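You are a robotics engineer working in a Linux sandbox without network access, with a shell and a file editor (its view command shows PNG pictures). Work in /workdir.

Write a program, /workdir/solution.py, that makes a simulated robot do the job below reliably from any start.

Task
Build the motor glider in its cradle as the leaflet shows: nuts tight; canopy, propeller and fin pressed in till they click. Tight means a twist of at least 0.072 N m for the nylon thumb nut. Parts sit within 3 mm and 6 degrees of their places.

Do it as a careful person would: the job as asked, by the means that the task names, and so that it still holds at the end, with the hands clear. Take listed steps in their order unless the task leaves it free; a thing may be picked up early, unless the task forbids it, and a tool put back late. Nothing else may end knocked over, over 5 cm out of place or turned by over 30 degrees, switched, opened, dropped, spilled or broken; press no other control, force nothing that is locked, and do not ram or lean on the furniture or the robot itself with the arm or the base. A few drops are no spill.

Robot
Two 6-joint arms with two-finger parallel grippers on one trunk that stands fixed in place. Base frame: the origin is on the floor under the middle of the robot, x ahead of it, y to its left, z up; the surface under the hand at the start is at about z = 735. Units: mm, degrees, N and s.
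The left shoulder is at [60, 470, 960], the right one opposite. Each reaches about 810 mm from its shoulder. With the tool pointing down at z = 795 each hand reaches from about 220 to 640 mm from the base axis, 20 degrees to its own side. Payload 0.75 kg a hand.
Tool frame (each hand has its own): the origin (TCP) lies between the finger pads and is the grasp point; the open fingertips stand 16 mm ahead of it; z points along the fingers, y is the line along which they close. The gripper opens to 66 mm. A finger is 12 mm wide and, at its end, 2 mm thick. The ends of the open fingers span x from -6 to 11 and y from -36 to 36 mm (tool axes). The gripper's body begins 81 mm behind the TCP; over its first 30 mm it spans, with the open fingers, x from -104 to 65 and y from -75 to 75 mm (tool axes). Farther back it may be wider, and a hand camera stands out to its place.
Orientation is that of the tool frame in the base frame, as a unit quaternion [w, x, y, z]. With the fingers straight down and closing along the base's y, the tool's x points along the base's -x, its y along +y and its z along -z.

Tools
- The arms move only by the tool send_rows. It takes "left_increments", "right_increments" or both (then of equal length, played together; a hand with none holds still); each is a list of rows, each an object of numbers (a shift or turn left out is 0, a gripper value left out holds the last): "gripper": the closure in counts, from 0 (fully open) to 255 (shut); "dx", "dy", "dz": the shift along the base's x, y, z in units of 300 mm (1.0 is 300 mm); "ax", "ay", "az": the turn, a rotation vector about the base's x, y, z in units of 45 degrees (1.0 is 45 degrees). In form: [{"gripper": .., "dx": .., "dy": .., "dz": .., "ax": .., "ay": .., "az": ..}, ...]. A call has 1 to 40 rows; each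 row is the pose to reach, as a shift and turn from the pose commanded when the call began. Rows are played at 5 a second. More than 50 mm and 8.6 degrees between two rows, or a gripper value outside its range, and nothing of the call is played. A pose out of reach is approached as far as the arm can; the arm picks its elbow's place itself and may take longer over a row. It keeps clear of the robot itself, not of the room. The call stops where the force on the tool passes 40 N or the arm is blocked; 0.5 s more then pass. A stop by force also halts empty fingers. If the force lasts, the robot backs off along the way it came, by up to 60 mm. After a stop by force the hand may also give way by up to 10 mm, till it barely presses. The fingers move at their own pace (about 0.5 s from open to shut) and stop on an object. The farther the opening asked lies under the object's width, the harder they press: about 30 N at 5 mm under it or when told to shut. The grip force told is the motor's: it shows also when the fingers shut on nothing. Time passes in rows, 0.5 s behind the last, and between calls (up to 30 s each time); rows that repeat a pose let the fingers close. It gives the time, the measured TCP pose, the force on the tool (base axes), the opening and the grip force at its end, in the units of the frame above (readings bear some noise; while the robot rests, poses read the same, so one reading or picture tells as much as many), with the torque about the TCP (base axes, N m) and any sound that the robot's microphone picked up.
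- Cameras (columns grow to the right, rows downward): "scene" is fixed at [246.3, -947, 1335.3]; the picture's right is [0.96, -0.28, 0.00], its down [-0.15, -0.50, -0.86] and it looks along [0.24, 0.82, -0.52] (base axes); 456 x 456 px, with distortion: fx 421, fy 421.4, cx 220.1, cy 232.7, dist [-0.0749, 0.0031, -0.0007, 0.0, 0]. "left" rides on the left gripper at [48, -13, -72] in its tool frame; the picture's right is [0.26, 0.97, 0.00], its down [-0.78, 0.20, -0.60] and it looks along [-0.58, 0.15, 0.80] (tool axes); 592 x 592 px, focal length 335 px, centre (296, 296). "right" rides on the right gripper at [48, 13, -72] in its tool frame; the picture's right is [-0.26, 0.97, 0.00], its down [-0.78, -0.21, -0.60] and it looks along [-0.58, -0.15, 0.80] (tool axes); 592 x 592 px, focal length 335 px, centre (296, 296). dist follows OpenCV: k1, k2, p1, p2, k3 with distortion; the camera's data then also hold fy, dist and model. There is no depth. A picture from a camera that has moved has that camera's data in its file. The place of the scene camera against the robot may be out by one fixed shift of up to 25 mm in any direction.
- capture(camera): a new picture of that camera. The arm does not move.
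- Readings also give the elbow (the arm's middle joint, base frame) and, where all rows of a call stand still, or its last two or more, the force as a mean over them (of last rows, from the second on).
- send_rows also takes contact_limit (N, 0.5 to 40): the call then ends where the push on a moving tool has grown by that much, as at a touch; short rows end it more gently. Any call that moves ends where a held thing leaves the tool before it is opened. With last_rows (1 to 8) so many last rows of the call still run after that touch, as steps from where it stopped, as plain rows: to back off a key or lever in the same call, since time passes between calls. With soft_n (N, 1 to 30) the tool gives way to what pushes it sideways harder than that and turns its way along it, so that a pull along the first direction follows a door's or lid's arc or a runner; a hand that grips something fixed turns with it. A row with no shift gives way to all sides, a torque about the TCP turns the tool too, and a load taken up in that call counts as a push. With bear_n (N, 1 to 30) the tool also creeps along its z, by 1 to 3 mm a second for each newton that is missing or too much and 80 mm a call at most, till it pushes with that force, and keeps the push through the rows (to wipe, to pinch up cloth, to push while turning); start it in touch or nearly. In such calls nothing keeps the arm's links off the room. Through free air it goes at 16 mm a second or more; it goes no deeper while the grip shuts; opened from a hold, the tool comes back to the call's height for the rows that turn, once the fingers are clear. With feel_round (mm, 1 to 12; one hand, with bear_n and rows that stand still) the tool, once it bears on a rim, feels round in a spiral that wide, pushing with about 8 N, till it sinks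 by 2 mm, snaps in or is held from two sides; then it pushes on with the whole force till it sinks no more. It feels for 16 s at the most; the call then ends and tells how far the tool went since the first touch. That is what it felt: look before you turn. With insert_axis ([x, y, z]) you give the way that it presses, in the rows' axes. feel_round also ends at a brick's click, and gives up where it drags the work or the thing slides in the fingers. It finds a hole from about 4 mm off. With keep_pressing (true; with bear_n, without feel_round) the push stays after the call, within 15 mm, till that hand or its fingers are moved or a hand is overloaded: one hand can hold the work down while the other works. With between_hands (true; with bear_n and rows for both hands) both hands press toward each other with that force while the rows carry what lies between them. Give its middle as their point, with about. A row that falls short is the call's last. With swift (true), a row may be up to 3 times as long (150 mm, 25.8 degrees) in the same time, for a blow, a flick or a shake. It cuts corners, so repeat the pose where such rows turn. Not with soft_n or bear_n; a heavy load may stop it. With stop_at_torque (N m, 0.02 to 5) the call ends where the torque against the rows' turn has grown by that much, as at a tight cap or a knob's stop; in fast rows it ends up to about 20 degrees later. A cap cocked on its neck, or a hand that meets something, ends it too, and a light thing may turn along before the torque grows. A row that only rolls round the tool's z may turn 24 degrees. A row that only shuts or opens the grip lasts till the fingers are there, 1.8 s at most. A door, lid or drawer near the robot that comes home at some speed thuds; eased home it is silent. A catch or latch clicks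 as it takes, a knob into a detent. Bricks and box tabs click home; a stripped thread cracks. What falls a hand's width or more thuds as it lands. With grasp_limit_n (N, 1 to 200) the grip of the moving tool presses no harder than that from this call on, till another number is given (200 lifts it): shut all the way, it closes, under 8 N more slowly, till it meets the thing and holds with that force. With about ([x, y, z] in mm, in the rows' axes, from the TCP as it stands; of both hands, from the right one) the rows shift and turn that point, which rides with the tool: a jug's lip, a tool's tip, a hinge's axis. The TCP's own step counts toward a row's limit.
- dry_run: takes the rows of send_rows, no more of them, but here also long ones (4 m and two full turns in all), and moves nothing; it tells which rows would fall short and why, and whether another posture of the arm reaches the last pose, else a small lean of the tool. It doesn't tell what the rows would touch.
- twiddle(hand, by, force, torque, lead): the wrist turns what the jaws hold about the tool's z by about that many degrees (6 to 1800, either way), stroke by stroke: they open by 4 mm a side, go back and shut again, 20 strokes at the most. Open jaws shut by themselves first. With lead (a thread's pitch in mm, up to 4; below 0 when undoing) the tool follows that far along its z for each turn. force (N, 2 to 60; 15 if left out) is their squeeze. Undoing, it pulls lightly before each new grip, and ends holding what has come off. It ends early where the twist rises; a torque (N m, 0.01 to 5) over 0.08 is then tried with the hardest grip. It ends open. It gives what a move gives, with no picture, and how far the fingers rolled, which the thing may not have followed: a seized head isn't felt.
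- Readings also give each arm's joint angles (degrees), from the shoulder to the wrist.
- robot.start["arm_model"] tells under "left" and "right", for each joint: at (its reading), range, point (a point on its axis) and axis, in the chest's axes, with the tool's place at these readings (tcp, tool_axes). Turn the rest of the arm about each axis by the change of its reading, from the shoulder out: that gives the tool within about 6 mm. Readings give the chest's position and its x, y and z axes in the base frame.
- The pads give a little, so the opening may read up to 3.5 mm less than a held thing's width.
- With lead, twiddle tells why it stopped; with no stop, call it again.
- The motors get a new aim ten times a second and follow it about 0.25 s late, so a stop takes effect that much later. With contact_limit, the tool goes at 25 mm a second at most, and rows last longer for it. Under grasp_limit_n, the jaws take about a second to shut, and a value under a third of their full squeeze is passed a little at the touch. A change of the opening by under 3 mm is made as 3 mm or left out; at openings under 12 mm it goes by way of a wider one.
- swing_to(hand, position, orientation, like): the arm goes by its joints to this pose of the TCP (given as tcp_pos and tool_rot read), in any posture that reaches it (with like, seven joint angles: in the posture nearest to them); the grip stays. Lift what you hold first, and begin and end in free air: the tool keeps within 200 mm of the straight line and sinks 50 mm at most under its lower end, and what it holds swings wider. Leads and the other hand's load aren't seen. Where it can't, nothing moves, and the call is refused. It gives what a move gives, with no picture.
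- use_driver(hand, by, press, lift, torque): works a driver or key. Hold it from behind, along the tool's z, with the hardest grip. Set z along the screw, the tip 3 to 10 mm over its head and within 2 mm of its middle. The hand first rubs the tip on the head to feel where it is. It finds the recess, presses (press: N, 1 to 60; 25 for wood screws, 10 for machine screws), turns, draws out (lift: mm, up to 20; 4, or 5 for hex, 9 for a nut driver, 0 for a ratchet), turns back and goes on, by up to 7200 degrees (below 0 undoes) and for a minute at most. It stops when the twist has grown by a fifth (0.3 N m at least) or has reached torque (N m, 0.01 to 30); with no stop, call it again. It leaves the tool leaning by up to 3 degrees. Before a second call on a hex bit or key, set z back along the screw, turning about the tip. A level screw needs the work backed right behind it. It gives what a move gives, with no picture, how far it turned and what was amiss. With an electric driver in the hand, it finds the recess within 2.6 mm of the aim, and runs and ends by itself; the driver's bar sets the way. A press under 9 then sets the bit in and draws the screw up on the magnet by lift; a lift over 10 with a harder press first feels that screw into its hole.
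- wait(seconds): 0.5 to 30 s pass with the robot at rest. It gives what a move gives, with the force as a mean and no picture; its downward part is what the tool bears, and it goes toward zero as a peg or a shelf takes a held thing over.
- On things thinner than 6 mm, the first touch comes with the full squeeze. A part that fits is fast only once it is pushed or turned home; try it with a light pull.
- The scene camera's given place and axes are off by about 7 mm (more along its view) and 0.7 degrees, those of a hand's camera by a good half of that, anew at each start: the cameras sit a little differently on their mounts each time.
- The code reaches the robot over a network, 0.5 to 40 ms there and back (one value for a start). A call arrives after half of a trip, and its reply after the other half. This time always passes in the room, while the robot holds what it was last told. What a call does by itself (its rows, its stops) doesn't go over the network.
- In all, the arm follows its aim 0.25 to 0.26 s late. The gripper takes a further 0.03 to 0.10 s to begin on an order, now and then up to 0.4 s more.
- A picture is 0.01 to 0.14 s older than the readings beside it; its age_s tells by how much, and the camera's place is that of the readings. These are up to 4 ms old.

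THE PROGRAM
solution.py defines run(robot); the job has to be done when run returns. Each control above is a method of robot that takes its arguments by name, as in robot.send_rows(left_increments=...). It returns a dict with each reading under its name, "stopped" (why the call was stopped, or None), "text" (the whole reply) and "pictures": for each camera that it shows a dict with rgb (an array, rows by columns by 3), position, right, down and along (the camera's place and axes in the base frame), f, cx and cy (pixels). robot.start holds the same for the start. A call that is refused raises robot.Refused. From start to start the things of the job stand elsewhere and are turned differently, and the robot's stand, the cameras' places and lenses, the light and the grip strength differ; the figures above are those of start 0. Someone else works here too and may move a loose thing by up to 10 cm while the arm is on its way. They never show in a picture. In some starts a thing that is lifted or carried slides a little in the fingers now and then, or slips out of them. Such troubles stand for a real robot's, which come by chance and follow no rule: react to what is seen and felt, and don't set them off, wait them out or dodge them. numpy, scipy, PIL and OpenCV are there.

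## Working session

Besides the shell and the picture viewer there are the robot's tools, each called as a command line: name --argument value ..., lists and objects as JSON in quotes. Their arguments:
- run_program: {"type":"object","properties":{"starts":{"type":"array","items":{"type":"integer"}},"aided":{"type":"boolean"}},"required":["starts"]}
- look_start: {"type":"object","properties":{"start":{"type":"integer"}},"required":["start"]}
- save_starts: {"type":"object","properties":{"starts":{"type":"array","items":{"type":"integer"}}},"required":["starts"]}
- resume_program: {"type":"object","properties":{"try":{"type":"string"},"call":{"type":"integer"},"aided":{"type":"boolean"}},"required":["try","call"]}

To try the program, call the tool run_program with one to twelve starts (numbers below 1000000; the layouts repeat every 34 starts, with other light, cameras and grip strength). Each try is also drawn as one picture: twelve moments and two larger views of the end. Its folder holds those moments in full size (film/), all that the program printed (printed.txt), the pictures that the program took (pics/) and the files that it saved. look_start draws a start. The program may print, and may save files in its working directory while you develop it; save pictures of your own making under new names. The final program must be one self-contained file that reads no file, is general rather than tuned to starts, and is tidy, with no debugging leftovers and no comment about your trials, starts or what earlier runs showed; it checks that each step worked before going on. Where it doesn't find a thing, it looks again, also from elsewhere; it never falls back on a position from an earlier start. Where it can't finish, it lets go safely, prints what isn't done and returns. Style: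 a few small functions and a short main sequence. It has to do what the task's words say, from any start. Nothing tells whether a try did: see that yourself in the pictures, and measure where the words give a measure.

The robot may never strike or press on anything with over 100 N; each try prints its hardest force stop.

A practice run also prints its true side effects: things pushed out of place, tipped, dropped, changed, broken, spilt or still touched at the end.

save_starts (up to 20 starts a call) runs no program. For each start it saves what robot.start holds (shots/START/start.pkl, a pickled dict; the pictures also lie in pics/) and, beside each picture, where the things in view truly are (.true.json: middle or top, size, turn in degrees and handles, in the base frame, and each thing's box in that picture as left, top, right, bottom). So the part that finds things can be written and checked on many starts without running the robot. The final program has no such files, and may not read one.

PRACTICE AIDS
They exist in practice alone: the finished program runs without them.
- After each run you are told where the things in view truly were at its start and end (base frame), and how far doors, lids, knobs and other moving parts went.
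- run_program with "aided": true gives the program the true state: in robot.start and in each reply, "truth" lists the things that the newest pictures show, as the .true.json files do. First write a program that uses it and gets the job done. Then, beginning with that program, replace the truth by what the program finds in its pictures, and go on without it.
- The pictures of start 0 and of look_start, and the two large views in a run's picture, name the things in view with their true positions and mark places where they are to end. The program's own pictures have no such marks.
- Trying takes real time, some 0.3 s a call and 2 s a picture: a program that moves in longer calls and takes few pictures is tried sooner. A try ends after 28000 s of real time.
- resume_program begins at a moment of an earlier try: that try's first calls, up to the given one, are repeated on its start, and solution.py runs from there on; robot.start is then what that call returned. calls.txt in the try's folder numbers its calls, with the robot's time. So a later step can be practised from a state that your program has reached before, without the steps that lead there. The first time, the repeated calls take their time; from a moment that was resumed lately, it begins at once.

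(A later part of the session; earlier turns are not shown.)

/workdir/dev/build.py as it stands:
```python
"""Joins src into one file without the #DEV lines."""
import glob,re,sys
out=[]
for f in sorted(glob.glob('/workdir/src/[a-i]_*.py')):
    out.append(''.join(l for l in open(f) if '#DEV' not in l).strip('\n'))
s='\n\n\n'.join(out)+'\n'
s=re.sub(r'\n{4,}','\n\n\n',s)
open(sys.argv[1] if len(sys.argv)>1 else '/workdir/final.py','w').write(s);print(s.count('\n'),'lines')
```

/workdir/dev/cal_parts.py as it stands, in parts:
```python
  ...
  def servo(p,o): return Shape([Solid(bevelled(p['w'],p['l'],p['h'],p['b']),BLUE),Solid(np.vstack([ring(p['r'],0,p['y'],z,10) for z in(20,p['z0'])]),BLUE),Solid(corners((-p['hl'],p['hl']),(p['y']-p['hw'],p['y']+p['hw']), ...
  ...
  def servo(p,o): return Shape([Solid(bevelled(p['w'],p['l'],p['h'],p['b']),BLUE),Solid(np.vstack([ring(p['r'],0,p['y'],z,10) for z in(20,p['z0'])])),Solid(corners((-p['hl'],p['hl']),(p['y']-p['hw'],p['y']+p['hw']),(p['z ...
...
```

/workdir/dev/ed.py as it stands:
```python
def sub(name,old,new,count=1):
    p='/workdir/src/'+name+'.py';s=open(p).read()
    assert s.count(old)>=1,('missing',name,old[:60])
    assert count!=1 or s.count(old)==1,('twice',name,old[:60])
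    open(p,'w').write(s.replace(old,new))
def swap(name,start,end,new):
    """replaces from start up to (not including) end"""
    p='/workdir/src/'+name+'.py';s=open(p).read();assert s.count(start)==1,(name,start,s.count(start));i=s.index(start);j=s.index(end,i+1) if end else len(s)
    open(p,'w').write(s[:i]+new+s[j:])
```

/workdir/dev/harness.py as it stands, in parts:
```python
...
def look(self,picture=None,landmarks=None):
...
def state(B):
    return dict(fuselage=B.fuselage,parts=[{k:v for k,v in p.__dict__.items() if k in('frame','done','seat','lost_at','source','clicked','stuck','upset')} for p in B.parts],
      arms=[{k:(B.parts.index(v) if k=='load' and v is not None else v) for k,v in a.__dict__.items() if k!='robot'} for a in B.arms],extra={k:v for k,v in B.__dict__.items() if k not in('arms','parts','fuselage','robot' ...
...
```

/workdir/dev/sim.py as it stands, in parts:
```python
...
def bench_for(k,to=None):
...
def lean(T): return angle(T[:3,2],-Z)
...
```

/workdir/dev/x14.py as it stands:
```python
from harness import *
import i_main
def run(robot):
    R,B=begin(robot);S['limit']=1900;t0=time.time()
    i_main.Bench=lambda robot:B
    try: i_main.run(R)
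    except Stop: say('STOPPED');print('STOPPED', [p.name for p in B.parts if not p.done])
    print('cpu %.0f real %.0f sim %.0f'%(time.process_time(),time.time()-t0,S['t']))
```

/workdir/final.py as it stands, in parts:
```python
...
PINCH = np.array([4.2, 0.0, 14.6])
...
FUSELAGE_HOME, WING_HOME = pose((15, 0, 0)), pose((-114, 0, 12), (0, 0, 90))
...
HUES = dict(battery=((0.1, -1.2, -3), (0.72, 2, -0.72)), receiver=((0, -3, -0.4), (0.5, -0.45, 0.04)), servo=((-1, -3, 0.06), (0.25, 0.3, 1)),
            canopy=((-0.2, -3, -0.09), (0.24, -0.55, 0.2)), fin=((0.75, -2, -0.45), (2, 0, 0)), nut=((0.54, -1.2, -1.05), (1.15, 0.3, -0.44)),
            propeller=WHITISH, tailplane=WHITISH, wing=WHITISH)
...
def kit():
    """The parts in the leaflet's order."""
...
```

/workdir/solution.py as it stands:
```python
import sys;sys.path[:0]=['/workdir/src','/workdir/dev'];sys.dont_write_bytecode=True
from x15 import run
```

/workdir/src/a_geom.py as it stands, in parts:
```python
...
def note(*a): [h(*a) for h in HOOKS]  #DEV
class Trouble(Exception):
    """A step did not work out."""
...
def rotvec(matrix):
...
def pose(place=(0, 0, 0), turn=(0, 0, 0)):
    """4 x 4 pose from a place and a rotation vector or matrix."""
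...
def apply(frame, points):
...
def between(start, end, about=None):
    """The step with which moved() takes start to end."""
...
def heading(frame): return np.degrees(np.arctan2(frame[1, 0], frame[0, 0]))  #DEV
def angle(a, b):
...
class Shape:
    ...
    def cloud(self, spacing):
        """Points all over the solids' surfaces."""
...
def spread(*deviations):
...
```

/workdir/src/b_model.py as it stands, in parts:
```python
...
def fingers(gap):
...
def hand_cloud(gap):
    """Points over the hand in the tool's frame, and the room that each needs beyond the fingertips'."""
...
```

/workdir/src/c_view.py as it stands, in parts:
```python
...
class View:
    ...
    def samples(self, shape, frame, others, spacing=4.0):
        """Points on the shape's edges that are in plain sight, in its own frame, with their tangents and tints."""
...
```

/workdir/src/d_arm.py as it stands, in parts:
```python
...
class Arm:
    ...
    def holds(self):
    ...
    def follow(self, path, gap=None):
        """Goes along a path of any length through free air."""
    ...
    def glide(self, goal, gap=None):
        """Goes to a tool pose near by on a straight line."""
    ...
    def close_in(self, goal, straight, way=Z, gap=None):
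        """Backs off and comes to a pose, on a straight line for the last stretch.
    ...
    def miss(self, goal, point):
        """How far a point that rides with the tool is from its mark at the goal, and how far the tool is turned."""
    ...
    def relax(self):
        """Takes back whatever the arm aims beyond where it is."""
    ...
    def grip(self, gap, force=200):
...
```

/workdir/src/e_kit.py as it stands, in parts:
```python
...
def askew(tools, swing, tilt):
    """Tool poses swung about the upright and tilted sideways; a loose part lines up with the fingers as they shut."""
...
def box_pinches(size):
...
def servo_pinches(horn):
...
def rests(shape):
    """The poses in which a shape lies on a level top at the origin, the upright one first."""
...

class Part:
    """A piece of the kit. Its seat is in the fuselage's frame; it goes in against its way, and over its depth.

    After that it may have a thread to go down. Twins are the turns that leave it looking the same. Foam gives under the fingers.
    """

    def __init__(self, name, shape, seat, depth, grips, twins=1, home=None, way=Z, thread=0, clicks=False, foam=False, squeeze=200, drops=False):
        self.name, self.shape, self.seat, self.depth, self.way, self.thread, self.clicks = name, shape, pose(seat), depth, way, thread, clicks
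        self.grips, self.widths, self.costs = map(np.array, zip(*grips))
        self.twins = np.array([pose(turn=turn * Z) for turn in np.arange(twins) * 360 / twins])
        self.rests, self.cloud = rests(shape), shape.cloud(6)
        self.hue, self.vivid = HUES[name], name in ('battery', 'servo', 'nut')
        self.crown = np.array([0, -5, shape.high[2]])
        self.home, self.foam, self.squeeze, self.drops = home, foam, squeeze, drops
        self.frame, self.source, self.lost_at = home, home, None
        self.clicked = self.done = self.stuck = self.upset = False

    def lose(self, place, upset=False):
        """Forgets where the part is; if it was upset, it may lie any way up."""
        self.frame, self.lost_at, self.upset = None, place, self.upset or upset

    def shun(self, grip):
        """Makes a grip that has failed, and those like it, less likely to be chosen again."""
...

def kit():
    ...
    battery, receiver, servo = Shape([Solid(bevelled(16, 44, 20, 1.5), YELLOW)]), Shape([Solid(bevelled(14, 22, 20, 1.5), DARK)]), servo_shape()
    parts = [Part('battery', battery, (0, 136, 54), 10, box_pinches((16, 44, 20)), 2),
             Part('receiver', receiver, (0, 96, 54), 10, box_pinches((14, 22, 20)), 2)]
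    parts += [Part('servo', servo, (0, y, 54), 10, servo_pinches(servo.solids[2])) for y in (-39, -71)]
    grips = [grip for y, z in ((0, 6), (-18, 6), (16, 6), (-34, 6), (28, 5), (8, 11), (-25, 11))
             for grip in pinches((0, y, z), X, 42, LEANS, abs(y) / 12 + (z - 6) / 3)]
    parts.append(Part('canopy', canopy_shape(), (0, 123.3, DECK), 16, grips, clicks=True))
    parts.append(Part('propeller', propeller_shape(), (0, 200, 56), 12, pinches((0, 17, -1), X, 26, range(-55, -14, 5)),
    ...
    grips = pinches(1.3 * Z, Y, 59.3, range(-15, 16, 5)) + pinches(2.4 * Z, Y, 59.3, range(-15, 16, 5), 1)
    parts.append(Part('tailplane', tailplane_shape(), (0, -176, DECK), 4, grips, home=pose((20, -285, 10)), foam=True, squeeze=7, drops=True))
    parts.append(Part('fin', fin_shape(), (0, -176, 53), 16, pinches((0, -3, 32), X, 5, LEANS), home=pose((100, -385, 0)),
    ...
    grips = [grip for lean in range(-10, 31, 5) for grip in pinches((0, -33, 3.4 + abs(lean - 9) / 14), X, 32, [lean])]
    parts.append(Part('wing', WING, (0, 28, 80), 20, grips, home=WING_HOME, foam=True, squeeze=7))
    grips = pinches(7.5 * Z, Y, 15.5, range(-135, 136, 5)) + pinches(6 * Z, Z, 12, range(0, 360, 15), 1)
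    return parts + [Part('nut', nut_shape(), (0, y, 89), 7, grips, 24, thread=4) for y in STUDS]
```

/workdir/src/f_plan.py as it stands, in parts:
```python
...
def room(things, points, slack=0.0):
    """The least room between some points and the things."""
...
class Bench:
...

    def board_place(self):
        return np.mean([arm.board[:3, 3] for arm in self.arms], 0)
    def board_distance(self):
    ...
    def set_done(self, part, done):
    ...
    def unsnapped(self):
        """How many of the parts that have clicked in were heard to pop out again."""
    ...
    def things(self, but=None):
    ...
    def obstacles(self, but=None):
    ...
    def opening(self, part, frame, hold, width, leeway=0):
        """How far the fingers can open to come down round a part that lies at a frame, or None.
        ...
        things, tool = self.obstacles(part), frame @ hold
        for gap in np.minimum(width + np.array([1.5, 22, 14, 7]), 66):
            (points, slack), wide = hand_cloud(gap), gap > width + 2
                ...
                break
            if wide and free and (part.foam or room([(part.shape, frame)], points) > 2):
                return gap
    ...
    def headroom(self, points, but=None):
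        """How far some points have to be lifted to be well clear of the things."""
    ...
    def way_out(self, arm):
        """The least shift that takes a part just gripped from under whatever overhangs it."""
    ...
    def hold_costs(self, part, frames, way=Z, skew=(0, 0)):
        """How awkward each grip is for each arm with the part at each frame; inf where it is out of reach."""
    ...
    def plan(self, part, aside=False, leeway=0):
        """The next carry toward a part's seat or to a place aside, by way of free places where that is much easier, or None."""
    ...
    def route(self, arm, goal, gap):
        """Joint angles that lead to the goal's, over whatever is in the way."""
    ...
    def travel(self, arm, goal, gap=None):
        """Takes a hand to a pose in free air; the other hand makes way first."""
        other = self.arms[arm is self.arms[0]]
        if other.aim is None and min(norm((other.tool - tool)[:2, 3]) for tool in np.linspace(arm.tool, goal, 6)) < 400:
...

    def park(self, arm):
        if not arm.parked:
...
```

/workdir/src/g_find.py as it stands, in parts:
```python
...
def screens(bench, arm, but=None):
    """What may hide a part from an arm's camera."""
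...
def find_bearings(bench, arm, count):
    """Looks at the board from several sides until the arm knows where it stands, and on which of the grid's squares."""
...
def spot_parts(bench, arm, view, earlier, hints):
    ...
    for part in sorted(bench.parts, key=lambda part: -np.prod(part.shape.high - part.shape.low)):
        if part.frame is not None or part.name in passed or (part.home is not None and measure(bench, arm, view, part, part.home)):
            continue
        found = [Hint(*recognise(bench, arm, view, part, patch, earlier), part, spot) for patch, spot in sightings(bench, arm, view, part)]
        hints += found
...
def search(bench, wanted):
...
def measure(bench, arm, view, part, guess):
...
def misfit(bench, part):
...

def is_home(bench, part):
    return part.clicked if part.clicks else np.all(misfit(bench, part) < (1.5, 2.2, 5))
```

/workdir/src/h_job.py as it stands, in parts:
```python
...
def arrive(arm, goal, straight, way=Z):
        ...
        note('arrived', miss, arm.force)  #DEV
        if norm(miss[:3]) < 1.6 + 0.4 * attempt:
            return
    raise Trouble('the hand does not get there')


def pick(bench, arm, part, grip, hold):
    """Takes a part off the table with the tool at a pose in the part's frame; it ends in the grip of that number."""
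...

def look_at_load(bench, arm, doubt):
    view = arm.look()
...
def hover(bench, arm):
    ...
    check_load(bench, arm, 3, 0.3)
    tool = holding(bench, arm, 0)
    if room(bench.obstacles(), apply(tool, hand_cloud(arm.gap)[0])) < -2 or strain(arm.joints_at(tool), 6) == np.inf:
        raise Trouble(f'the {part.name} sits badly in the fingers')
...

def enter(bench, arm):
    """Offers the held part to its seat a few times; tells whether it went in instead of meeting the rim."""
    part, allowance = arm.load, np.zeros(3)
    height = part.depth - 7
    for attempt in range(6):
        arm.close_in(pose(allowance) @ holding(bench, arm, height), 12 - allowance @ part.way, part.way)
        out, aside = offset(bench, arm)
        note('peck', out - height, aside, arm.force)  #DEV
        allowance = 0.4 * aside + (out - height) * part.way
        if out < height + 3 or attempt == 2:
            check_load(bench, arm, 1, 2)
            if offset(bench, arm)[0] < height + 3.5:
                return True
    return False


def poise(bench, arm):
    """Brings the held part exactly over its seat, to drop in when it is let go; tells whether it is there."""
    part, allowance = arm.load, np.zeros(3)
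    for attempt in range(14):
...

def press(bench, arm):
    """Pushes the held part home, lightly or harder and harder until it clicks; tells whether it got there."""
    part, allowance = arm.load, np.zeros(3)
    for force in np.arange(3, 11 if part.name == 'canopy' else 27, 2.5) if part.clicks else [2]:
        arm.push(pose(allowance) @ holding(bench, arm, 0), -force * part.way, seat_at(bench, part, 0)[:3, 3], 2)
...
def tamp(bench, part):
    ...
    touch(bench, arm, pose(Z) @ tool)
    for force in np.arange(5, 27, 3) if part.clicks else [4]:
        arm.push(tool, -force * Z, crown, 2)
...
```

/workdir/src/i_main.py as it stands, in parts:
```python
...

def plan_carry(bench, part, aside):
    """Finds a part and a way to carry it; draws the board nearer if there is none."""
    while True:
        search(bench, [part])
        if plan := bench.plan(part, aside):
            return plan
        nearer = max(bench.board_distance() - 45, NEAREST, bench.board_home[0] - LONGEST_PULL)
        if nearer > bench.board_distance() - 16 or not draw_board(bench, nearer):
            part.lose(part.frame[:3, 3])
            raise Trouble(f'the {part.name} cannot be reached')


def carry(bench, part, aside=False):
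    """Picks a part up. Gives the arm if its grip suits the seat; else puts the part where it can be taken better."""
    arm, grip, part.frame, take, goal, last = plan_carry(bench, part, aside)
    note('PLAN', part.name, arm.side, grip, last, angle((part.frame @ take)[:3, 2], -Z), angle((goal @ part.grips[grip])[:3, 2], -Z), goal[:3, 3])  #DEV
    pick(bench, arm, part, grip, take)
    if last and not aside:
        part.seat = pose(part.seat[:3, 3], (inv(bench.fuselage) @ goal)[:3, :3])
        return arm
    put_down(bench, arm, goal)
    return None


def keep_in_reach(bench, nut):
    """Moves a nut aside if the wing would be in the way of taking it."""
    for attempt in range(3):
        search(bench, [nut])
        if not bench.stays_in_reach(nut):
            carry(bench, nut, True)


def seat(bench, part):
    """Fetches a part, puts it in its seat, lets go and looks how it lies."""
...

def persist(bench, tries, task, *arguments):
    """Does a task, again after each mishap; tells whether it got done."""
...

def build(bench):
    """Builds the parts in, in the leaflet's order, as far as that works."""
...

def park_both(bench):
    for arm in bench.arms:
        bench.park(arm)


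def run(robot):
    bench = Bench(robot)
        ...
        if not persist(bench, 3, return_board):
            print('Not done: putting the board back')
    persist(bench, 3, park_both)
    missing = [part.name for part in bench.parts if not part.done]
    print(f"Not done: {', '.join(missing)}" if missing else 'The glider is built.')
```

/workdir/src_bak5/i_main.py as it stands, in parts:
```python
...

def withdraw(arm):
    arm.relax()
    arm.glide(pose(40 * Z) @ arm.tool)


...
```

```bash
cd /workdir/dev; python - <<'E'
from ed import *
sub('h_job','''        if norm(miss[:3]) < 1.6 + 0.4 * attempt:
            return
''','''        if norm(miss[:3]) < 1.6 + 0.4 * attempt:
            return
        if miss[:3] @ way > 3 and arm.force @ way > 7:
            break
''')
swap('h_job','def pick(','def look_at_load(','''def take(bench, arm, part, grip, hold, gap):
    """Grips a part with the tool at a pose in the part's frame; it ends in the grip of that number."""
    width, tool = part.widths[grip], part.frame @ hold
    pinch, points = apply(tool, PINCH), apply(part.frame, part.cloud)
    rise = points[norm((points - pinch)[:, :2], axis=1) < 45, 2].max() - pinch[2] + 6
    rise = max(rise, bench.headroom(apply(tool, hand_cloud(gap)[0]), part))
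    bench.travel(arm, pose((rise + 10) * Z) @ tool @ pose(-25 * Z), gap)
    view = arm.look()
    if not measure(bench, arm, view, part, part.frame) and len(view.samples(part.shape, part.frame, screens(bench, arm, part))[0]) > 20:
        part.lose(pinch)
        raise Trouble(f'the {part.name} is not where it was')
    if norm(apply(part.frame @ hold, PINCH) - pinch) > 6 and not bench.opening(part, part.frame, hold, width):
        raise Trouble(f'the {part.name} needs another grip')
    rehearse(arm, pose((rise + 2) * Z) @ part.frame @ hold, min(rise, 18))
    measure(bench, arm, arm.look(), part, part.frame)
    arrive(arm, part.frame @ hold, rise)
    arm.grip(0, part.squeeze)
    arm.step([np.zeros(6)] * 2)
    arm.load, arm.hold, arm.width = part, inv(arm.tool) @ part.frame, width
    note('gripped', arm.gap, arm.squeeze, width, between(hold, inv(arm.hold))[:3], arm.force)  #DEV
    if not arm.holds():
        raise Trouble(f'the {part.name} was missed')
    arm.hold[1, 3] -= apply(arm.hold @ hold, PINCH)[1]
    skew = rotvec(inv(part.grips[grip]) @ hold)
    measure_load(bench, arm, arm.look(), spread(2, 1, 1, 2, 1, 3), np.linspace(skew, 0 * skew, 1 + round(norm(skew) / 6)))


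def lift(bench, arm):
    """Raises the part just gripped clear of the things round it."""
    part, shift, start = arm.load, bench.way_out(arm), arm.tool
    part.source, part.frame = part.frame if apply(start, PINCH)[2] < 45 else part.source, None
    height = max(part.depth + 15, bench.headroom(apply(start, arm.cloud(arm.gap)) + shift))
    note('lift', shift, height)  #DEV
    for step in ([5 * Z, 5 * Z + shift] if shift.any() else []) + [height * Z + shift]:
        arm.glide(pose(step) @ start)


def release(bench, arm):
    """Opens the fingers, slowly where foam has to spring back, and draws them clear."""
    part = arm.load
    part.frame, arm.load = arm.tool @ arm.hold, None
    gap = bench.opening(part, part.frame, inv(arm.hold), arm.width) or arm.width + 7
    if part.foam and arm.gap < arm.width - 4:
        arm.step([np.zeros(6)] * 12, np.linspace(arm.gap, arm.width + 3.5, 12))
    arm.grip(gap)
    arm.glide(pose(35 * Z) @ arm.tool)


''')
sub('h_job','''    tool = holding(bench, arm, 0)
    if room(''','''    tool = holding(bench, arm, part.depth * part.drops)
    if room(''')
swap('h_job','def enter(','def poise(','''def enter(bench, arm):
    """Offers the held part to its seat, in the end also a little beside it; tells whether it went in instead of meeting the rim."""
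    part, allowance = arm.load, np.zeros(3)
    past, across = min(7, 0.65 * part.depth), np.cross(part.way, X)
    height = part.depth - past
    for attempt, dither in enumerate(1.2 * np.array(5 * [0 * X] + [X, across, -X, -across])):
        arm.close_in(pose(allowance + dither) @ holding(bench, arm, height), 12 - allowance @ part.way, part.way)
        out, aside = offset(bench, arm)
        note('peck', out - height, aside, arm.force)  #DEV
        allowance = (aside - dither) * (1 - 1.2 / max(norm(aside - dither), 2)) + (out - height) * part.way
        if out < height + 3 or attempt % 3 == 2:
            check_load(bench, arm, 1, 2)
            out, aside = offset(bench, arm)
            if out < height + past / 2 and norm(aside) < 2.5:
                return True
    return False


''')
sub('h_job','''def press(bench, arm):
    """Pushes the held part home, lightly or harder and harder until it clicks; tells whether it got there."""
    part, allowance = arm.load, np.zeros(3)
    for force in np.arange(3, 11 if part.name == 'canopy' else 27, 2.5) if part.clicks else [2]:''','''def press(bench, arm):
    """Pushes the held part home, lightly or harder and harder until it clicks; tells whether it got there."""
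    part, allowance = arm.load, np.zeros(3)
    for force in np.arange(3, 11 if part.name == 'canopy' else 21, 2.5) if part.clicks else [2]:''')
sub('h_job','''    for force in np.arange(5, 27, 3) if part.clicks else [4]:''','''    for force in np.arange(4, 17, 2.5) if part.clicks else [4]:''')
sub('h_job','''def withdraw(arm):
    arm.relax()
    arm.glide(pose(40 * Z) @ arm.tool)
''','''def withdraw(arm):
    arm.relax()
    arm.glide(pose(40 * Z) @ arm.tool)
''')
sub('h_job','''    for arm in bench.arms:
        find_bearings(bench, arm, 1)
''','''    bench.park(*arms)
    for arm in bench.arms:
        find_bearings(bench, arm, 1)
''')
sub('h_job','''        for arm in bench.arms:
            bench.park(arm)
''','''        bench.park(*bench.arms)
''')
sub('h_job',"    bench.park(*arms)\n","    bench.park(*arms[1:])\n")
swap('f_plan','    def park(self, arm):',None,'''    def park(self, *arms):
        for arm in arms:
            if not arm.parked:
                arm.follow(self.route(arm, arm.rest, 66), 66 if arm.load is None else None)
''')
sub('g_find','''        if part.frame is not None or part.name in passed or (part.home is not None and measure(bench, arm, view, part, part.home)):
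            continue
''','''        usual = [part.home] * (part.home is not None) + [bench.fuselage @ part.seat] * (part.lost_at is not None)
        if part.frame is not None or part.name in passed or any(measure(bench, arm, view, part, guess) for guess in usual):
            continue
''')
swap('i_main','def plan_carry(','def keep_in_reach','''def plan_carry(bench, part, aside):
    """Finds a part and a way to carry it; if there is none, draws the board nearer or lets the fingers graze things."""
    while True:
        search(bench, [part])
        if plan := bench.plan(part, aside):
            return plan
        nearer = max(bench.board_distance() - 45, NEAREST, bench.board_home[0] - LONGEST_PULL)
        if nearer > bench.board_distance() - 16 or not draw_board(bench, nearer):
            break
    if plan := bench.plan(part, aside, 2.5) or bench.plan(part, aside, 5):
        return plan
    part.lose(part.frame[:3, 3])
    raise Trouble(f'the {part.name} cannot be reached')


def carry(bench, part, aside=False):
    """Picks a part up. Gives the arm if its grip suits the seat; else puts the part where it can be taken better."""
    arm, grip, part.frame, hold, gap, goal, last = plan_carry(bench, part, aside)
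    note('PLAN', part.name, arm.side, grip, last, angle((part.frame @ hold)[:3, 2], -Z), angle((goal @ part.grips[grip])[:3, 2], -Z), goal[:3, 3])  #DEV
    try:
        take(bench, arm, part, grip, hold, gap)
    except Trouble:
        part.shun(grip)
        raise
    lift(bench, arm)
    if last and not aside:
        part.seat = pose(part.seat[:3, 3], (inv(bench.fuselage) @ goal)[:3, :3])
        return arm
    put_down(bench, arm, goal)
    return None


''')
swap('i_main','def seat(','def persist(','''def let_go(bench, arm):
    """Leaves the held part at its seat, and looks how it lies unless it has clicked."""
    part = arm.load
    release(bench, arm)
    if bench.other(arm).aim is not None:
        withdraw(bench.other(arm))
    if not part.clicked:
        inspect(bench, part, arm)


def seat(bench, part):
    """Fetches a part and puts it in its seat."""
    arm = next(filter(None, (carry(bench, part) for _ in range(4))), None)
    if arm is None:
        raise Trouble(f'no good grip on the {part.name}')
    if not part.way @ Z:
        hold_board(bench, bench.other(arm))
    for attempt in range(3):
        hover(bench, arm)
        note('CP', 'over%d' % bench.parts.index(part))  #DEV
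        if poise(bench, arm) if part.drops else enter(bench, arm) and (part.thread or press(bench, arm)):
            return let_go(bench, arm)
        arm.glide(pose((part.depth + 10) * part.way) @ arm.tool)
    raise Trouble(f'the {part.name} does not go in')


def push_home(bench, part):
    """Presses a part that is in its seat all the way in."""
    if part.way @ Z:
        inspect(bench, part, tamp(bench, part))
    else:
        arm, grip, part.frame, hold, gap, *_ = plan_carry(bench, part, False)
        hold_board(bench, bench.other(arm))
        take(bench, arm, part, grip, hold, gap)
        press(bench, arm)
        let_go(bench, arm)
    part.clicked |= part.clicks and is_flush(bench, part)


def install(bench, part):
    """Builds one part in, and makes sure of it."""
    search(bench, [part])
    if part.stuck or not (part.clicked or entered(bench, part)):
        part.stuck = False
        seat(bench, part)
    if part.thread and entered(bench, part):
        note('CP', 'on%d' % bench.parts.index(part))  #DEV
        tighten(bench, part)
    elif entered(bench, part) and not is_home(bench, part):
        push_home(bench, part)
        part.stuck = not is_home(bench, part)
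    if not is_home(bench, part):
        raise Trouble(f'the {part.name} does not sit right')
    bench.set_done(part, True)
    note('CP', 'done%d' % bench.parts.index(part))  #DEV


def recheck(bench, part):
    """Looks at a part that was built in, presses it if it is one that clicks, and takes it off the list if it is not home."""
    bench.set_done(part, False)
    part.frame, part.clicked = bench.fuselage @ part.seat, False
    inspect(bench, part)
    if part.clicks and entered(bench, part):
        push_home(bench, part)
    bench.set_done(part, is_home(bench, part))


def secure(bench):
    """Presses the parts that click once more, for as long as one of them has been heard to pop out."""
    for name in ('canopy', 'fin', 'propeller'):
        for part in bench.parts:
            if part.name == name and part.done and bench.unsnapped() > 0:
                recheck(bench, part)


def recover(bench):
    """Gets both hands empty and clear after something has gone wrong."""
    for arm in sorted(bench.arms, key=lambda arm: arm.load is not None):
        arm.relax()
        part, pinch = arm.load, apply(arm.tool, PINCH)
        if part is not None and (part.clicked or arm.holds() and part.frame is not None):
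            release(bench, arm)
        elif part is not None and arm.holds():
            arm.glide(pose((part.depth + 10) * part.way + 10 * Z) @ arm.tool)
            put_down(bench, arm, part.source)
            if part.home is None:
                part.lose(part.frame[:3, 3], True)
        elif part is not None or pinch[2] < 130:
            arm.load = None
            arm.grip(min(max(arm.gap, arm.width if part else 0) + 8, 66))
            arm.glide(pose(45 * Z) @ arm.tool)
            if part is not None:
                part.lose(pinch, True)
                if norm((pinch - seat_at(bench, part, 0)[:3, 3])[:2]) < part.shape.solids[0].radius + 8:
                    part.frame = seat_at(bench, part, 0)
                    inspect(bench, part)


''')
swap('i_main','def build(','def run(','''def advance(bench):
    """Builds in the first part of the leaflet that is not yet in."""
    part = next(part for part in bench.parts if not part.done)
    before = bench.parts[bench.parts.index(part) - 1]
    part.tries += 1
    if part.tries % 3 == 0 and before.done and not before.clicks:
        return recheck(bench, before)
    install(bench, part)


def build(bench):
    """Builds the parts in, in the leaflet's order, as far as that works."""
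    while (part := next((part for part in bench.parts if not part.done), None)) and part.tries < 12:
        if part.name == 'propeller' and part.tries == 0:
            for nut in bench.parts[-2:]:
                persist(bench, 3, keep_in_reach, nut)
        if persist(bench, 1, advance):
            persist(bench, 1, secure)


''')
sub('i_main','''def advance(bench):
    """Builds in the first part of the leaflet that is not yet in."""
    part = next(part for part in bench.parts if not part.done)
    before = bench.parts[bench.parts.index(part) - 1]
    part.tries += 1
    if part.tries % 3 == 0 and before.done and not before.clicks:
        return recheck(bench, before)
    install(bench, part)


''','')
sub('i_main','''        if part.name == 'propeller' and part.tries == 0:
            for nut in bench.parts[-2:]:
                persist(bench, 3, keep_in_reach, nut)
        if persist(bench, 1, advance):
            persist(bench, 1, secure)
''','''        before, part.tries = bench.parts[bench.parts.index(part) - 1], part.tries + 1
        if part.name == 'propeller' and part.tries == 1:
            for nut in bench.parts[-2:]:
                persist(bench, 3, keep_in_reach, nut)
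        if part.tries % 4 == 3 and before.done and not before.clicks:
            persist(bench, 1, recheck, before)
        elif persist(bench, 1, install, part):
            persist(bench, 1, secure)
''')
sub('i_main','''            print('Not done: putting the board back')
    persist(bench, 3, park_both)
''','''            print('Not done: putting the board back')
        persist(bench, 2, secure)
    persist(bench, 3, park_both)
''')
sub('i_main','''    missing = [part.name for part in bench.parts if not part.done]
''','''    missing = [part.name for part in bench.parts if not part.done] + ['a click that has popped out'] * (bench.unsnapped() > 0)
''')
sub('i_main','''def run(robot):''','''def park_both(bench):
    bench.park(*bench.arms)


def run(robot):''')
sub('e_kit','''        self.frame, self.source, self.lost_at = home, home, None
''','''        self.frame, self.source, self.lost_at, self.tries = home, home, None, 0
''')
sub('g_find','''def is_home(bench, part):
    return part.clicked if part.clicks else np.all(misfit(bench, part) < (1.5, 2.2, 5))''','''def is_flush(bench, part):
    return bool(np.all(misfit(bench, part) < (1.5, 2.2, 5)))


def is_home(bench, part):
    return part.clicked if part.clicks else is_flush(bench, part)''')
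sub('f_plan','''    def board_place(self):''','''    def other(self, arm):
        return self.arms[arm is self.arms[0]]

    def board_place(self):''')
sub('f_plan',"other = self.arms[arm is self.arms[0]]","other = self.other(arm)")
E
sed -i "s/'clicked','stuck','upset')/'clicked','stuck','upset','tries')/" harness.py; cd ..; python dev/build.py; python dev/names.py; sed -n '/^def persist/,$p' src/i_main.py
```

```text
2047 lines
def persist(bench, tries, task, *arguments):
    """Does a task, again after each mishap; tells whether it got done."""
    for attempt in range(tries):
        try:
            if bench.upset:
                recover(bench)
            bench.upset = False
            task(bench, *arguments)
            return True
        except Exception as trouble:
            print(f'{task.__name__}: {trouble}')
            note('TROUBLE', task.__name__, trouble if isinstance(trouble, Trouble) else __import__('traceback').format_exc())  #DEV
            bench.upset = True
    return False


def build(bench):
    """Builds the parts in, in the leaflet's order, as far as that works."""
    while (part := next((part for part in bench.parts if not part.done), None)) and part.tries < 12:
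        before, part.tries = bench.parts[bench.parts.index(part) - 1], part.tries + 1
        if part.name == 'propeller' and part.tries == 1:
            for nut in bench.parts[-2:]:
                persist(bench, 3, keep_in_reach, nut)
        if part.tries % 4 == 3 and before.done and not before.clicks:
            persist(bench, 1, recheck, before)
        elif persist(bench, 1, install, part):
            persist(bench, 1, secure)


def park_both(bench):
    bench.park(*bench.arms)


def run(robot):
    bench = Bench(robot)
    if persist(bench, 3, wake):
        persist(bench, 3, draw_board, HANDY)
        note('CP', 'pulled')  #DEV
        persist(bench, 1, search, bench.parts)
        note('CP', 'found')  #DEV
        build(bench)
        if not persist(bench, 3, return_board):
            print('Not done: putting the board back')
        persist(bench, 2, secure)
    persist(bench, 3, park_both)
    missing = [part.name for part in bench.parts if not part.done] + ['a click that has popped out'] * (bench.unsnapped() > 0)
    print(f"Not done: {', '.join(missing)}" if missing else 'The glider is built.')
```

```bash
cd /workdir/dev; python - <<'E'
from ed import *
sub('i_main','''    if part.way @ Z:
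        inspect(bench, part, tamp(bench, part))
    else:
        arm, grip, part.frame, hold, gap, *_ = plan_carry(bench, part, False)
        hold_board(bench, bench.other(arm))
''','''    if part.crown is not None:
        inspect(bench, part, tamp(bench, part))
    else:
        arm, grip, part.frame, hold, gap, *_ = plan_carry(bench, part, False)
        if not part.way @ Z:
            hold_board(bench, bench.other(arm))
''')
sub('i_main','''        push_home(bench, part)
    bench.set_done(part, is_home(bench, part))''','''        push_home(bench, part)
        part.clicked |= bool(misfit(bench, part)[0] < 3)
    bench.set_done(part, is_home(bench, part))''')
swap('e_kit','class Part:','    def lose(','''class Part:
    """A piece of the kit. Its seat is in the fuselage's frame; it goes in against its way, and over its depth.

    After that it may have a thread to go down. Twins are the turns that leave it looking the same. Its crown is where a
    fingertip can press it home. Foam gives under the fingers.
    """

    def __init__(self, name, shape, seat, depth, grips, crown=None, twins=1, home=None, way=Z, thread=0, squeeze=200,
                 clicks=False, foam=False, drops=False):
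        self.name, self.shape, self.seat, self.depth, self.way, self.thread, self.clicks = name, shape, pose(seat), depth, way, thread, clicks
        self.grips, self.widths, self.costs = map(np.array, zip(*grips))
        self.twins = np.array([pose(turn=turn * Z) for turn in np.arange(twins) * 360 / twins])
        self.rests, self.cloud = rests(shape), shape.cloud(6)
        self.hue, self.vivid = HUES[name], name in ('battery', 'servo', 'nut')
        self.crown, self.home, self.foam, self.squeeze, self.drops = crown, home, foam, squeeze, drops
        self.frame, self.source, self.lost_at, self.tries = home, home, None, 0
        self.clicked = self.done = self.stuck = self.upset = False

''')
sub('e_kit','box_pinches((16, 44, 20)), 2)','box_pinches((16, 44, 20)), 20 * Z, 2)')
sub('e_kit','box_pinches((14, 22, 20)), 2)','box_pinches((14, 22, 20)), 20 * Z, 2)')
sub('e_kit','servo_pinches(servo.solids[2]))','servo_pinches(servo.solids[2]), (0, -5, 25.7))')
sub('e_kit','16, grips, clicks=True))','16, grips, (0, -5, 25.3), clicks=True))')
sub('e_kit','4, grips, home=pose((20, -285, 10))','4, grips, (6, 0, 5), home=pose((20, -285, 10))')
sub('e_kit','20, grips, home=WING_HOME','20, grips, 9 * Z, home=WING_HOME')
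sub('e_kit','7, grips, 24, thread=4)','7, grips, twins=24, thread=4)')
E
cd ..; python dev/build.py; python dev/names.py; sed -i 's/from x[0-9]* import/from x14 import/' solution.py; sed -i "s/S\['limit'\]=1900/S['limit']=2000/" dev/x14.py; cat solution.py; cat dev/sim.py | head -40; rm -rf src_bak9; cp -r src src_bak9
```

```text
2050 lines
import sys;sys.path[:0]=['/workdir/src','/workdir/dev'];sys.dont_write_bytecode=True
from x14 import run
from dv import *
from h_job import *
class R: pass
def truth_of(k):
    TT={}
    for f in glob.glob(f'/workdir/shots/{k}/pics/*.true.json'):
        for t in json.load(open(f))['things']: TT[t['name'],tuple(t['centre'])]=t
    TT=list(TT.values())
    b=np.array([np.array(t['centre'][:2])-o for t in TT for n,o in (('fuselage',(15,-4)),('wing',(-115,0)),('fin',(100,-388))) if n in t['name']][0])
    return TT,b
def frame_of(t,b,part,k=0):
    rest=part.rests[0]
    if t['tilt']>60 and part.name!='propeller':
        rest=part.rests[3+k%2] if part.name=='receiver' and t['foot_top_z'][1]-t['foot_top_z'][0]>20 else part.rests[1+k%2]
    z=-12 if t['foot_top_z'][0]<740 and not 5<t['tilt']<60 else 0
    return pose((t['centre'][0]-b[0],t['centre'][1]-b[1],z),(0,0,t['yaw']+90))@rest
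def bench_for(k,to=None):
    r=R();r.start=pickle.load(open(f'/workdir/shots/{k}/start.pkl','rb'));B=Bench(r);TT,b=truth_of(k);pull=0 if to is None else max(b[0]-to,0)
    for a in B.arms: a.errors[:2]=520-b[0]+pull,-b[1]
    for t in TT:
        for p in B.parts:
            if p.frame is None and p.name in t['name']:
                p.frame=frame_of(t,b,p,k)
                if apply(p.frame,p.shape.points)[:,2].min()<-5: p.frame[0,3]+=pull
                break
    return B,b
def lean(T): return angle(T[:3,2],-Z)
if __name__=='__main__':
  for k in map(int,sys.argv[2:]) if sys.argv[2:] else range(34):
    B,b=bench_for(k,int(sys.argv[1]));out=[]
    early=[p for p in B.parts[-2:] if p.frame is not None and not B.stays_in_reach(p)]
    for p in early+[p for p in B.parts if p not in early]:
        if p.frame is None: out.append(p.name[:3]+':?');B.set_done(p,True);continue
        s='';t=time.time()
        for i in range(4):
            pl=B.plan(p,p in early)
            if not pl: s+='FAIL(%d,%d)'%tuple(p.frame[:2,3]);break
            arm,g,a,K,e,last=pl
            s+='%s%s%d%s/%d'%(arm.side[0].upper(),'xyz'[np.abs(p.grips[g,:3,1]).argmax()],lean(a@K),'~%d'%norm(rotvec(inv(p.grips[g])@K)) if norm(rotvec(inv(p.grips[g])@K))>1 else '',lean(e@p.grips[g]));p.frame=e
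            el=arm.joints_at(a@K)[2]
```

```bash
cd /workdir/dev; sed -i 's/arm,g,a,K,e,last=pl/arm,g,a,K,gap,e,last=pl/; s/pl=B.plan(p,p in early)/pl=B.plan(p,p in early) or (s:=s+"!") and (B.plan(p,p in early,2.5) or B.plan(p,p in early,5))/' sim.py; (python sim.py 430 $(seq 0 16) > /tmp/a.txt 2>&1 &  python sim.py 430 $(seq 17 33) > /tmp/b.txt 2>&1; wait); cat /tmp/a.txt /tmp/b.txt | grep -o "^[0-9]*\|[a-z]*:[^ ]*\(FAIL\|!\|>\)[^ ]*\|Error.*" | tr '\n' ' '; echo; head -3 /tmp/a.txt
```

```text
0 ca:!FAIL(77,63)(10s) 1 2 3 4 :Ly45/45>(125,360)True 5 6 7 8 9 10 11 12 13 14 :Ly25/25>(-130,360)True 15 16 :Ry14/14>(-130,-300)True 17 18 :Ly20/25Ly47/45>(-130,390)True 19 20 :Ry46/44>(-130,-360)True ca:!Lx36~11/34Lx4/4(4s) 21 22 23 ca:!Lx32~11/29Lx4/4(5s) 24 25 26 27 :Ry4/4>(-40,-390)True 28 :Ry29/29>(-25,-390)True :Ry1/16Ry45/45>(35,-390)True 29 30 31 :Ly4/4>(-55,300)True 32 :Ly14/14>(-130,300)True 33 
0 [455 -70] ba:Lx0/0 re:Lx9/9 se:Ry0/0 se:Ry4/4 ca:!FAIL(77,63)(10s) nu:Ry9/9 nu:Ry4/4
1 [505 -70] ba:Lx0/0 re:Lx29/29 se:Ry0/0 se:Ry0/0 ca:Lx4/4 nut:? nut:?
2 [505 -70] ba:Lx0/0 re:Lx9/9 se:Ry0/0 se:Ry19~35/14(3s) ca:Lx0/0 nu:Ly14/14 nu:Ry0/0
```

```bash
cd /workdir/dev; cat > t6.py <<'E'
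from sim import *
for k in (0,20,23,6):
    B,b=bench_for(k,385);p=B.parts[4]
    for q in B.parts[:4]: B.set_done(q,True)
    print(k,p.frame[:3,3],heading(p.frame))
    res=[]
    for sk in SKEWS:
        C=B.hold_costs(p,[p.frame],Z,sk)[0].min(0)
        for g in np.where(np.isfinite(C))[0]:
            T=askew(p.frame@p.grips[g],*sk);pts,sl=hand_cloud(49);P=apply(T,pts)
            r0=[room([t],P,sl) for t in B.obstacles(p)[:4]]
            if min(r0)<-6: continue
            up=np.vstack([P[::3]+l*Z for l in (6,14,24,36)]);ax=np.vstack([P[::3]-l*T[:3,2] for l in (6,14,24,36)]);S=np.tile(sl[::3],4)
            res.append((round(min(r0),1),round(room(B.things(p),up,S),1),round(room(B.things(p),ax,S),1),round(room([(p.shape,p.frame)],np.r_[P,up]),1),round(room([(p.shape,p.frame)],np.r_[P,ax]),1),sk,apply(p.grips[g],PINCH).round()[1:].tolist(),round(lean(T)),round(float(C[g]),1)))
    for key in (lambda r:-min(r[0],r[1],r[3]-1.3),lambda r:-min(r[0],r[2],r[4]-1.3)):
        for r in sorted(res,key=key)[:2]: print('  ',*r)
E
python t6.py
```

```text
0 [77. 63.  0.] -33.0
   2.0 2.2 3.1 1.6 1.6 (15, 0) [28.0, 5.0] 40 10.5
   2.1 2.2 2.4 1.6 1.6 (15, 0) [28.0, 5.0] 30 9.4
   2.0 2.2 3.1 1.6 1.6 (15, 0) [28.0, 5.0] 40 10.5
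   2.1 2.2 2.4 1.6 1.6 (15, 0) [28.0, 5.0] 30 9.4
20 [87. 91.  0.] -165.00000000000003
   2.2 4.3 4.2 3.2 3.2 (0, 0) [28.0, 5.0] 30 4.7
   2.5 3.7 3.4 3.2 3.2 (0, 0) [28.0, 5.0] 25 4.6
   2.2 4.3 4.2 3.2 3.2 (0, 0) [28.0, 5.0] 30 4.7
   2.5 3.7 3.4 3.2 3.2 (0, 0) [28.0, 5.0] 25 4.6
23 [ 88. 103.   0.] -164.00000000000003
   3.6 8.1 7.8 2.8 2.8 (0, 12) [8.0, 11.0] 19 9.4
   2.3 5.0 4.5 2.8 2.8 (0, 12) [8.0, 11.0] 23 8.1
   3.6 8.1 7.8 2.8 2.8 (0, 12) [8.0, 11.0] 19 9.4
   2.3 5.0 4.5 2.8 2.8 (0, 12) [8.0, 11.0] 23 8.1
6 [ 64. 259.   0.] -176.00000000000003
   10.9 25.0 25.0 4.0 4.0 (0, 0) [-25.0, 11.0] 5 4.0
   10.6 25.0 25.0 4.0 4.0 (0, 0) [-25.0, 11.0] 0 4.0
   10.9 25.0 25.0 4.0 4.0 (0, 0) [-25.0, 11.0] 5 4.0
   10.6 25.0 25.0 4.0 4.0 (0, 0) [-25.0, 11.0] 0 4.0
```

```bash
cd /workdir/dev; python - <<'E'
from ed import *
sub('f_plan','room([(part.shape, frame)], points) > 2)','room([(part.shape, frame)], points) > 2 - leeway / 3)')
sub('f_plan','[1.5, 22, 14, 7]','[1.5, 22, 14, 10, 7]')
E
python sim.py 385 0 20 & python sim.py 410 0 20 23; wait
```

```text
0 [455 -70] ba:Lx0/0 re:Lx0/0 se:Ry0/0 se:Ry4/4 ca:Lx19~14/19 nu:Ry4/4 nu:Ry4/4
20 [455 -70] nu*:Ry46/45>(-130,-360)True ba:Lx0/0 re:Ly50/39Lx4/4 se:Ry25/25 se:Ry0/0 ca:Lx19~14/19 nu:Ly9/9
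0 [455 -70] ba:Lx0/0 re:Lx4/4 se:Ry0/0 se:Ry4/4 ca:!Lx25~29/25(11s) nu:Ry4/4 nu:Ry4/4
20 [455 -70] nu*:Ry46/44>(-130,-360)True ba:Lx0/0 re:Ly50/39Lx4/4 se:Ry25/25 se:Ry0/0 ca:Lx25~14/25Lx0/0 nu:Ly14/14
23 [455 -70] ba:Lx0/0 re:Lx4/4 se:Ry9/9 se:Ry0/0 ca:Lx27~11/25Lx0/0 nu:Ly14/14 nu:Ry0/0
```

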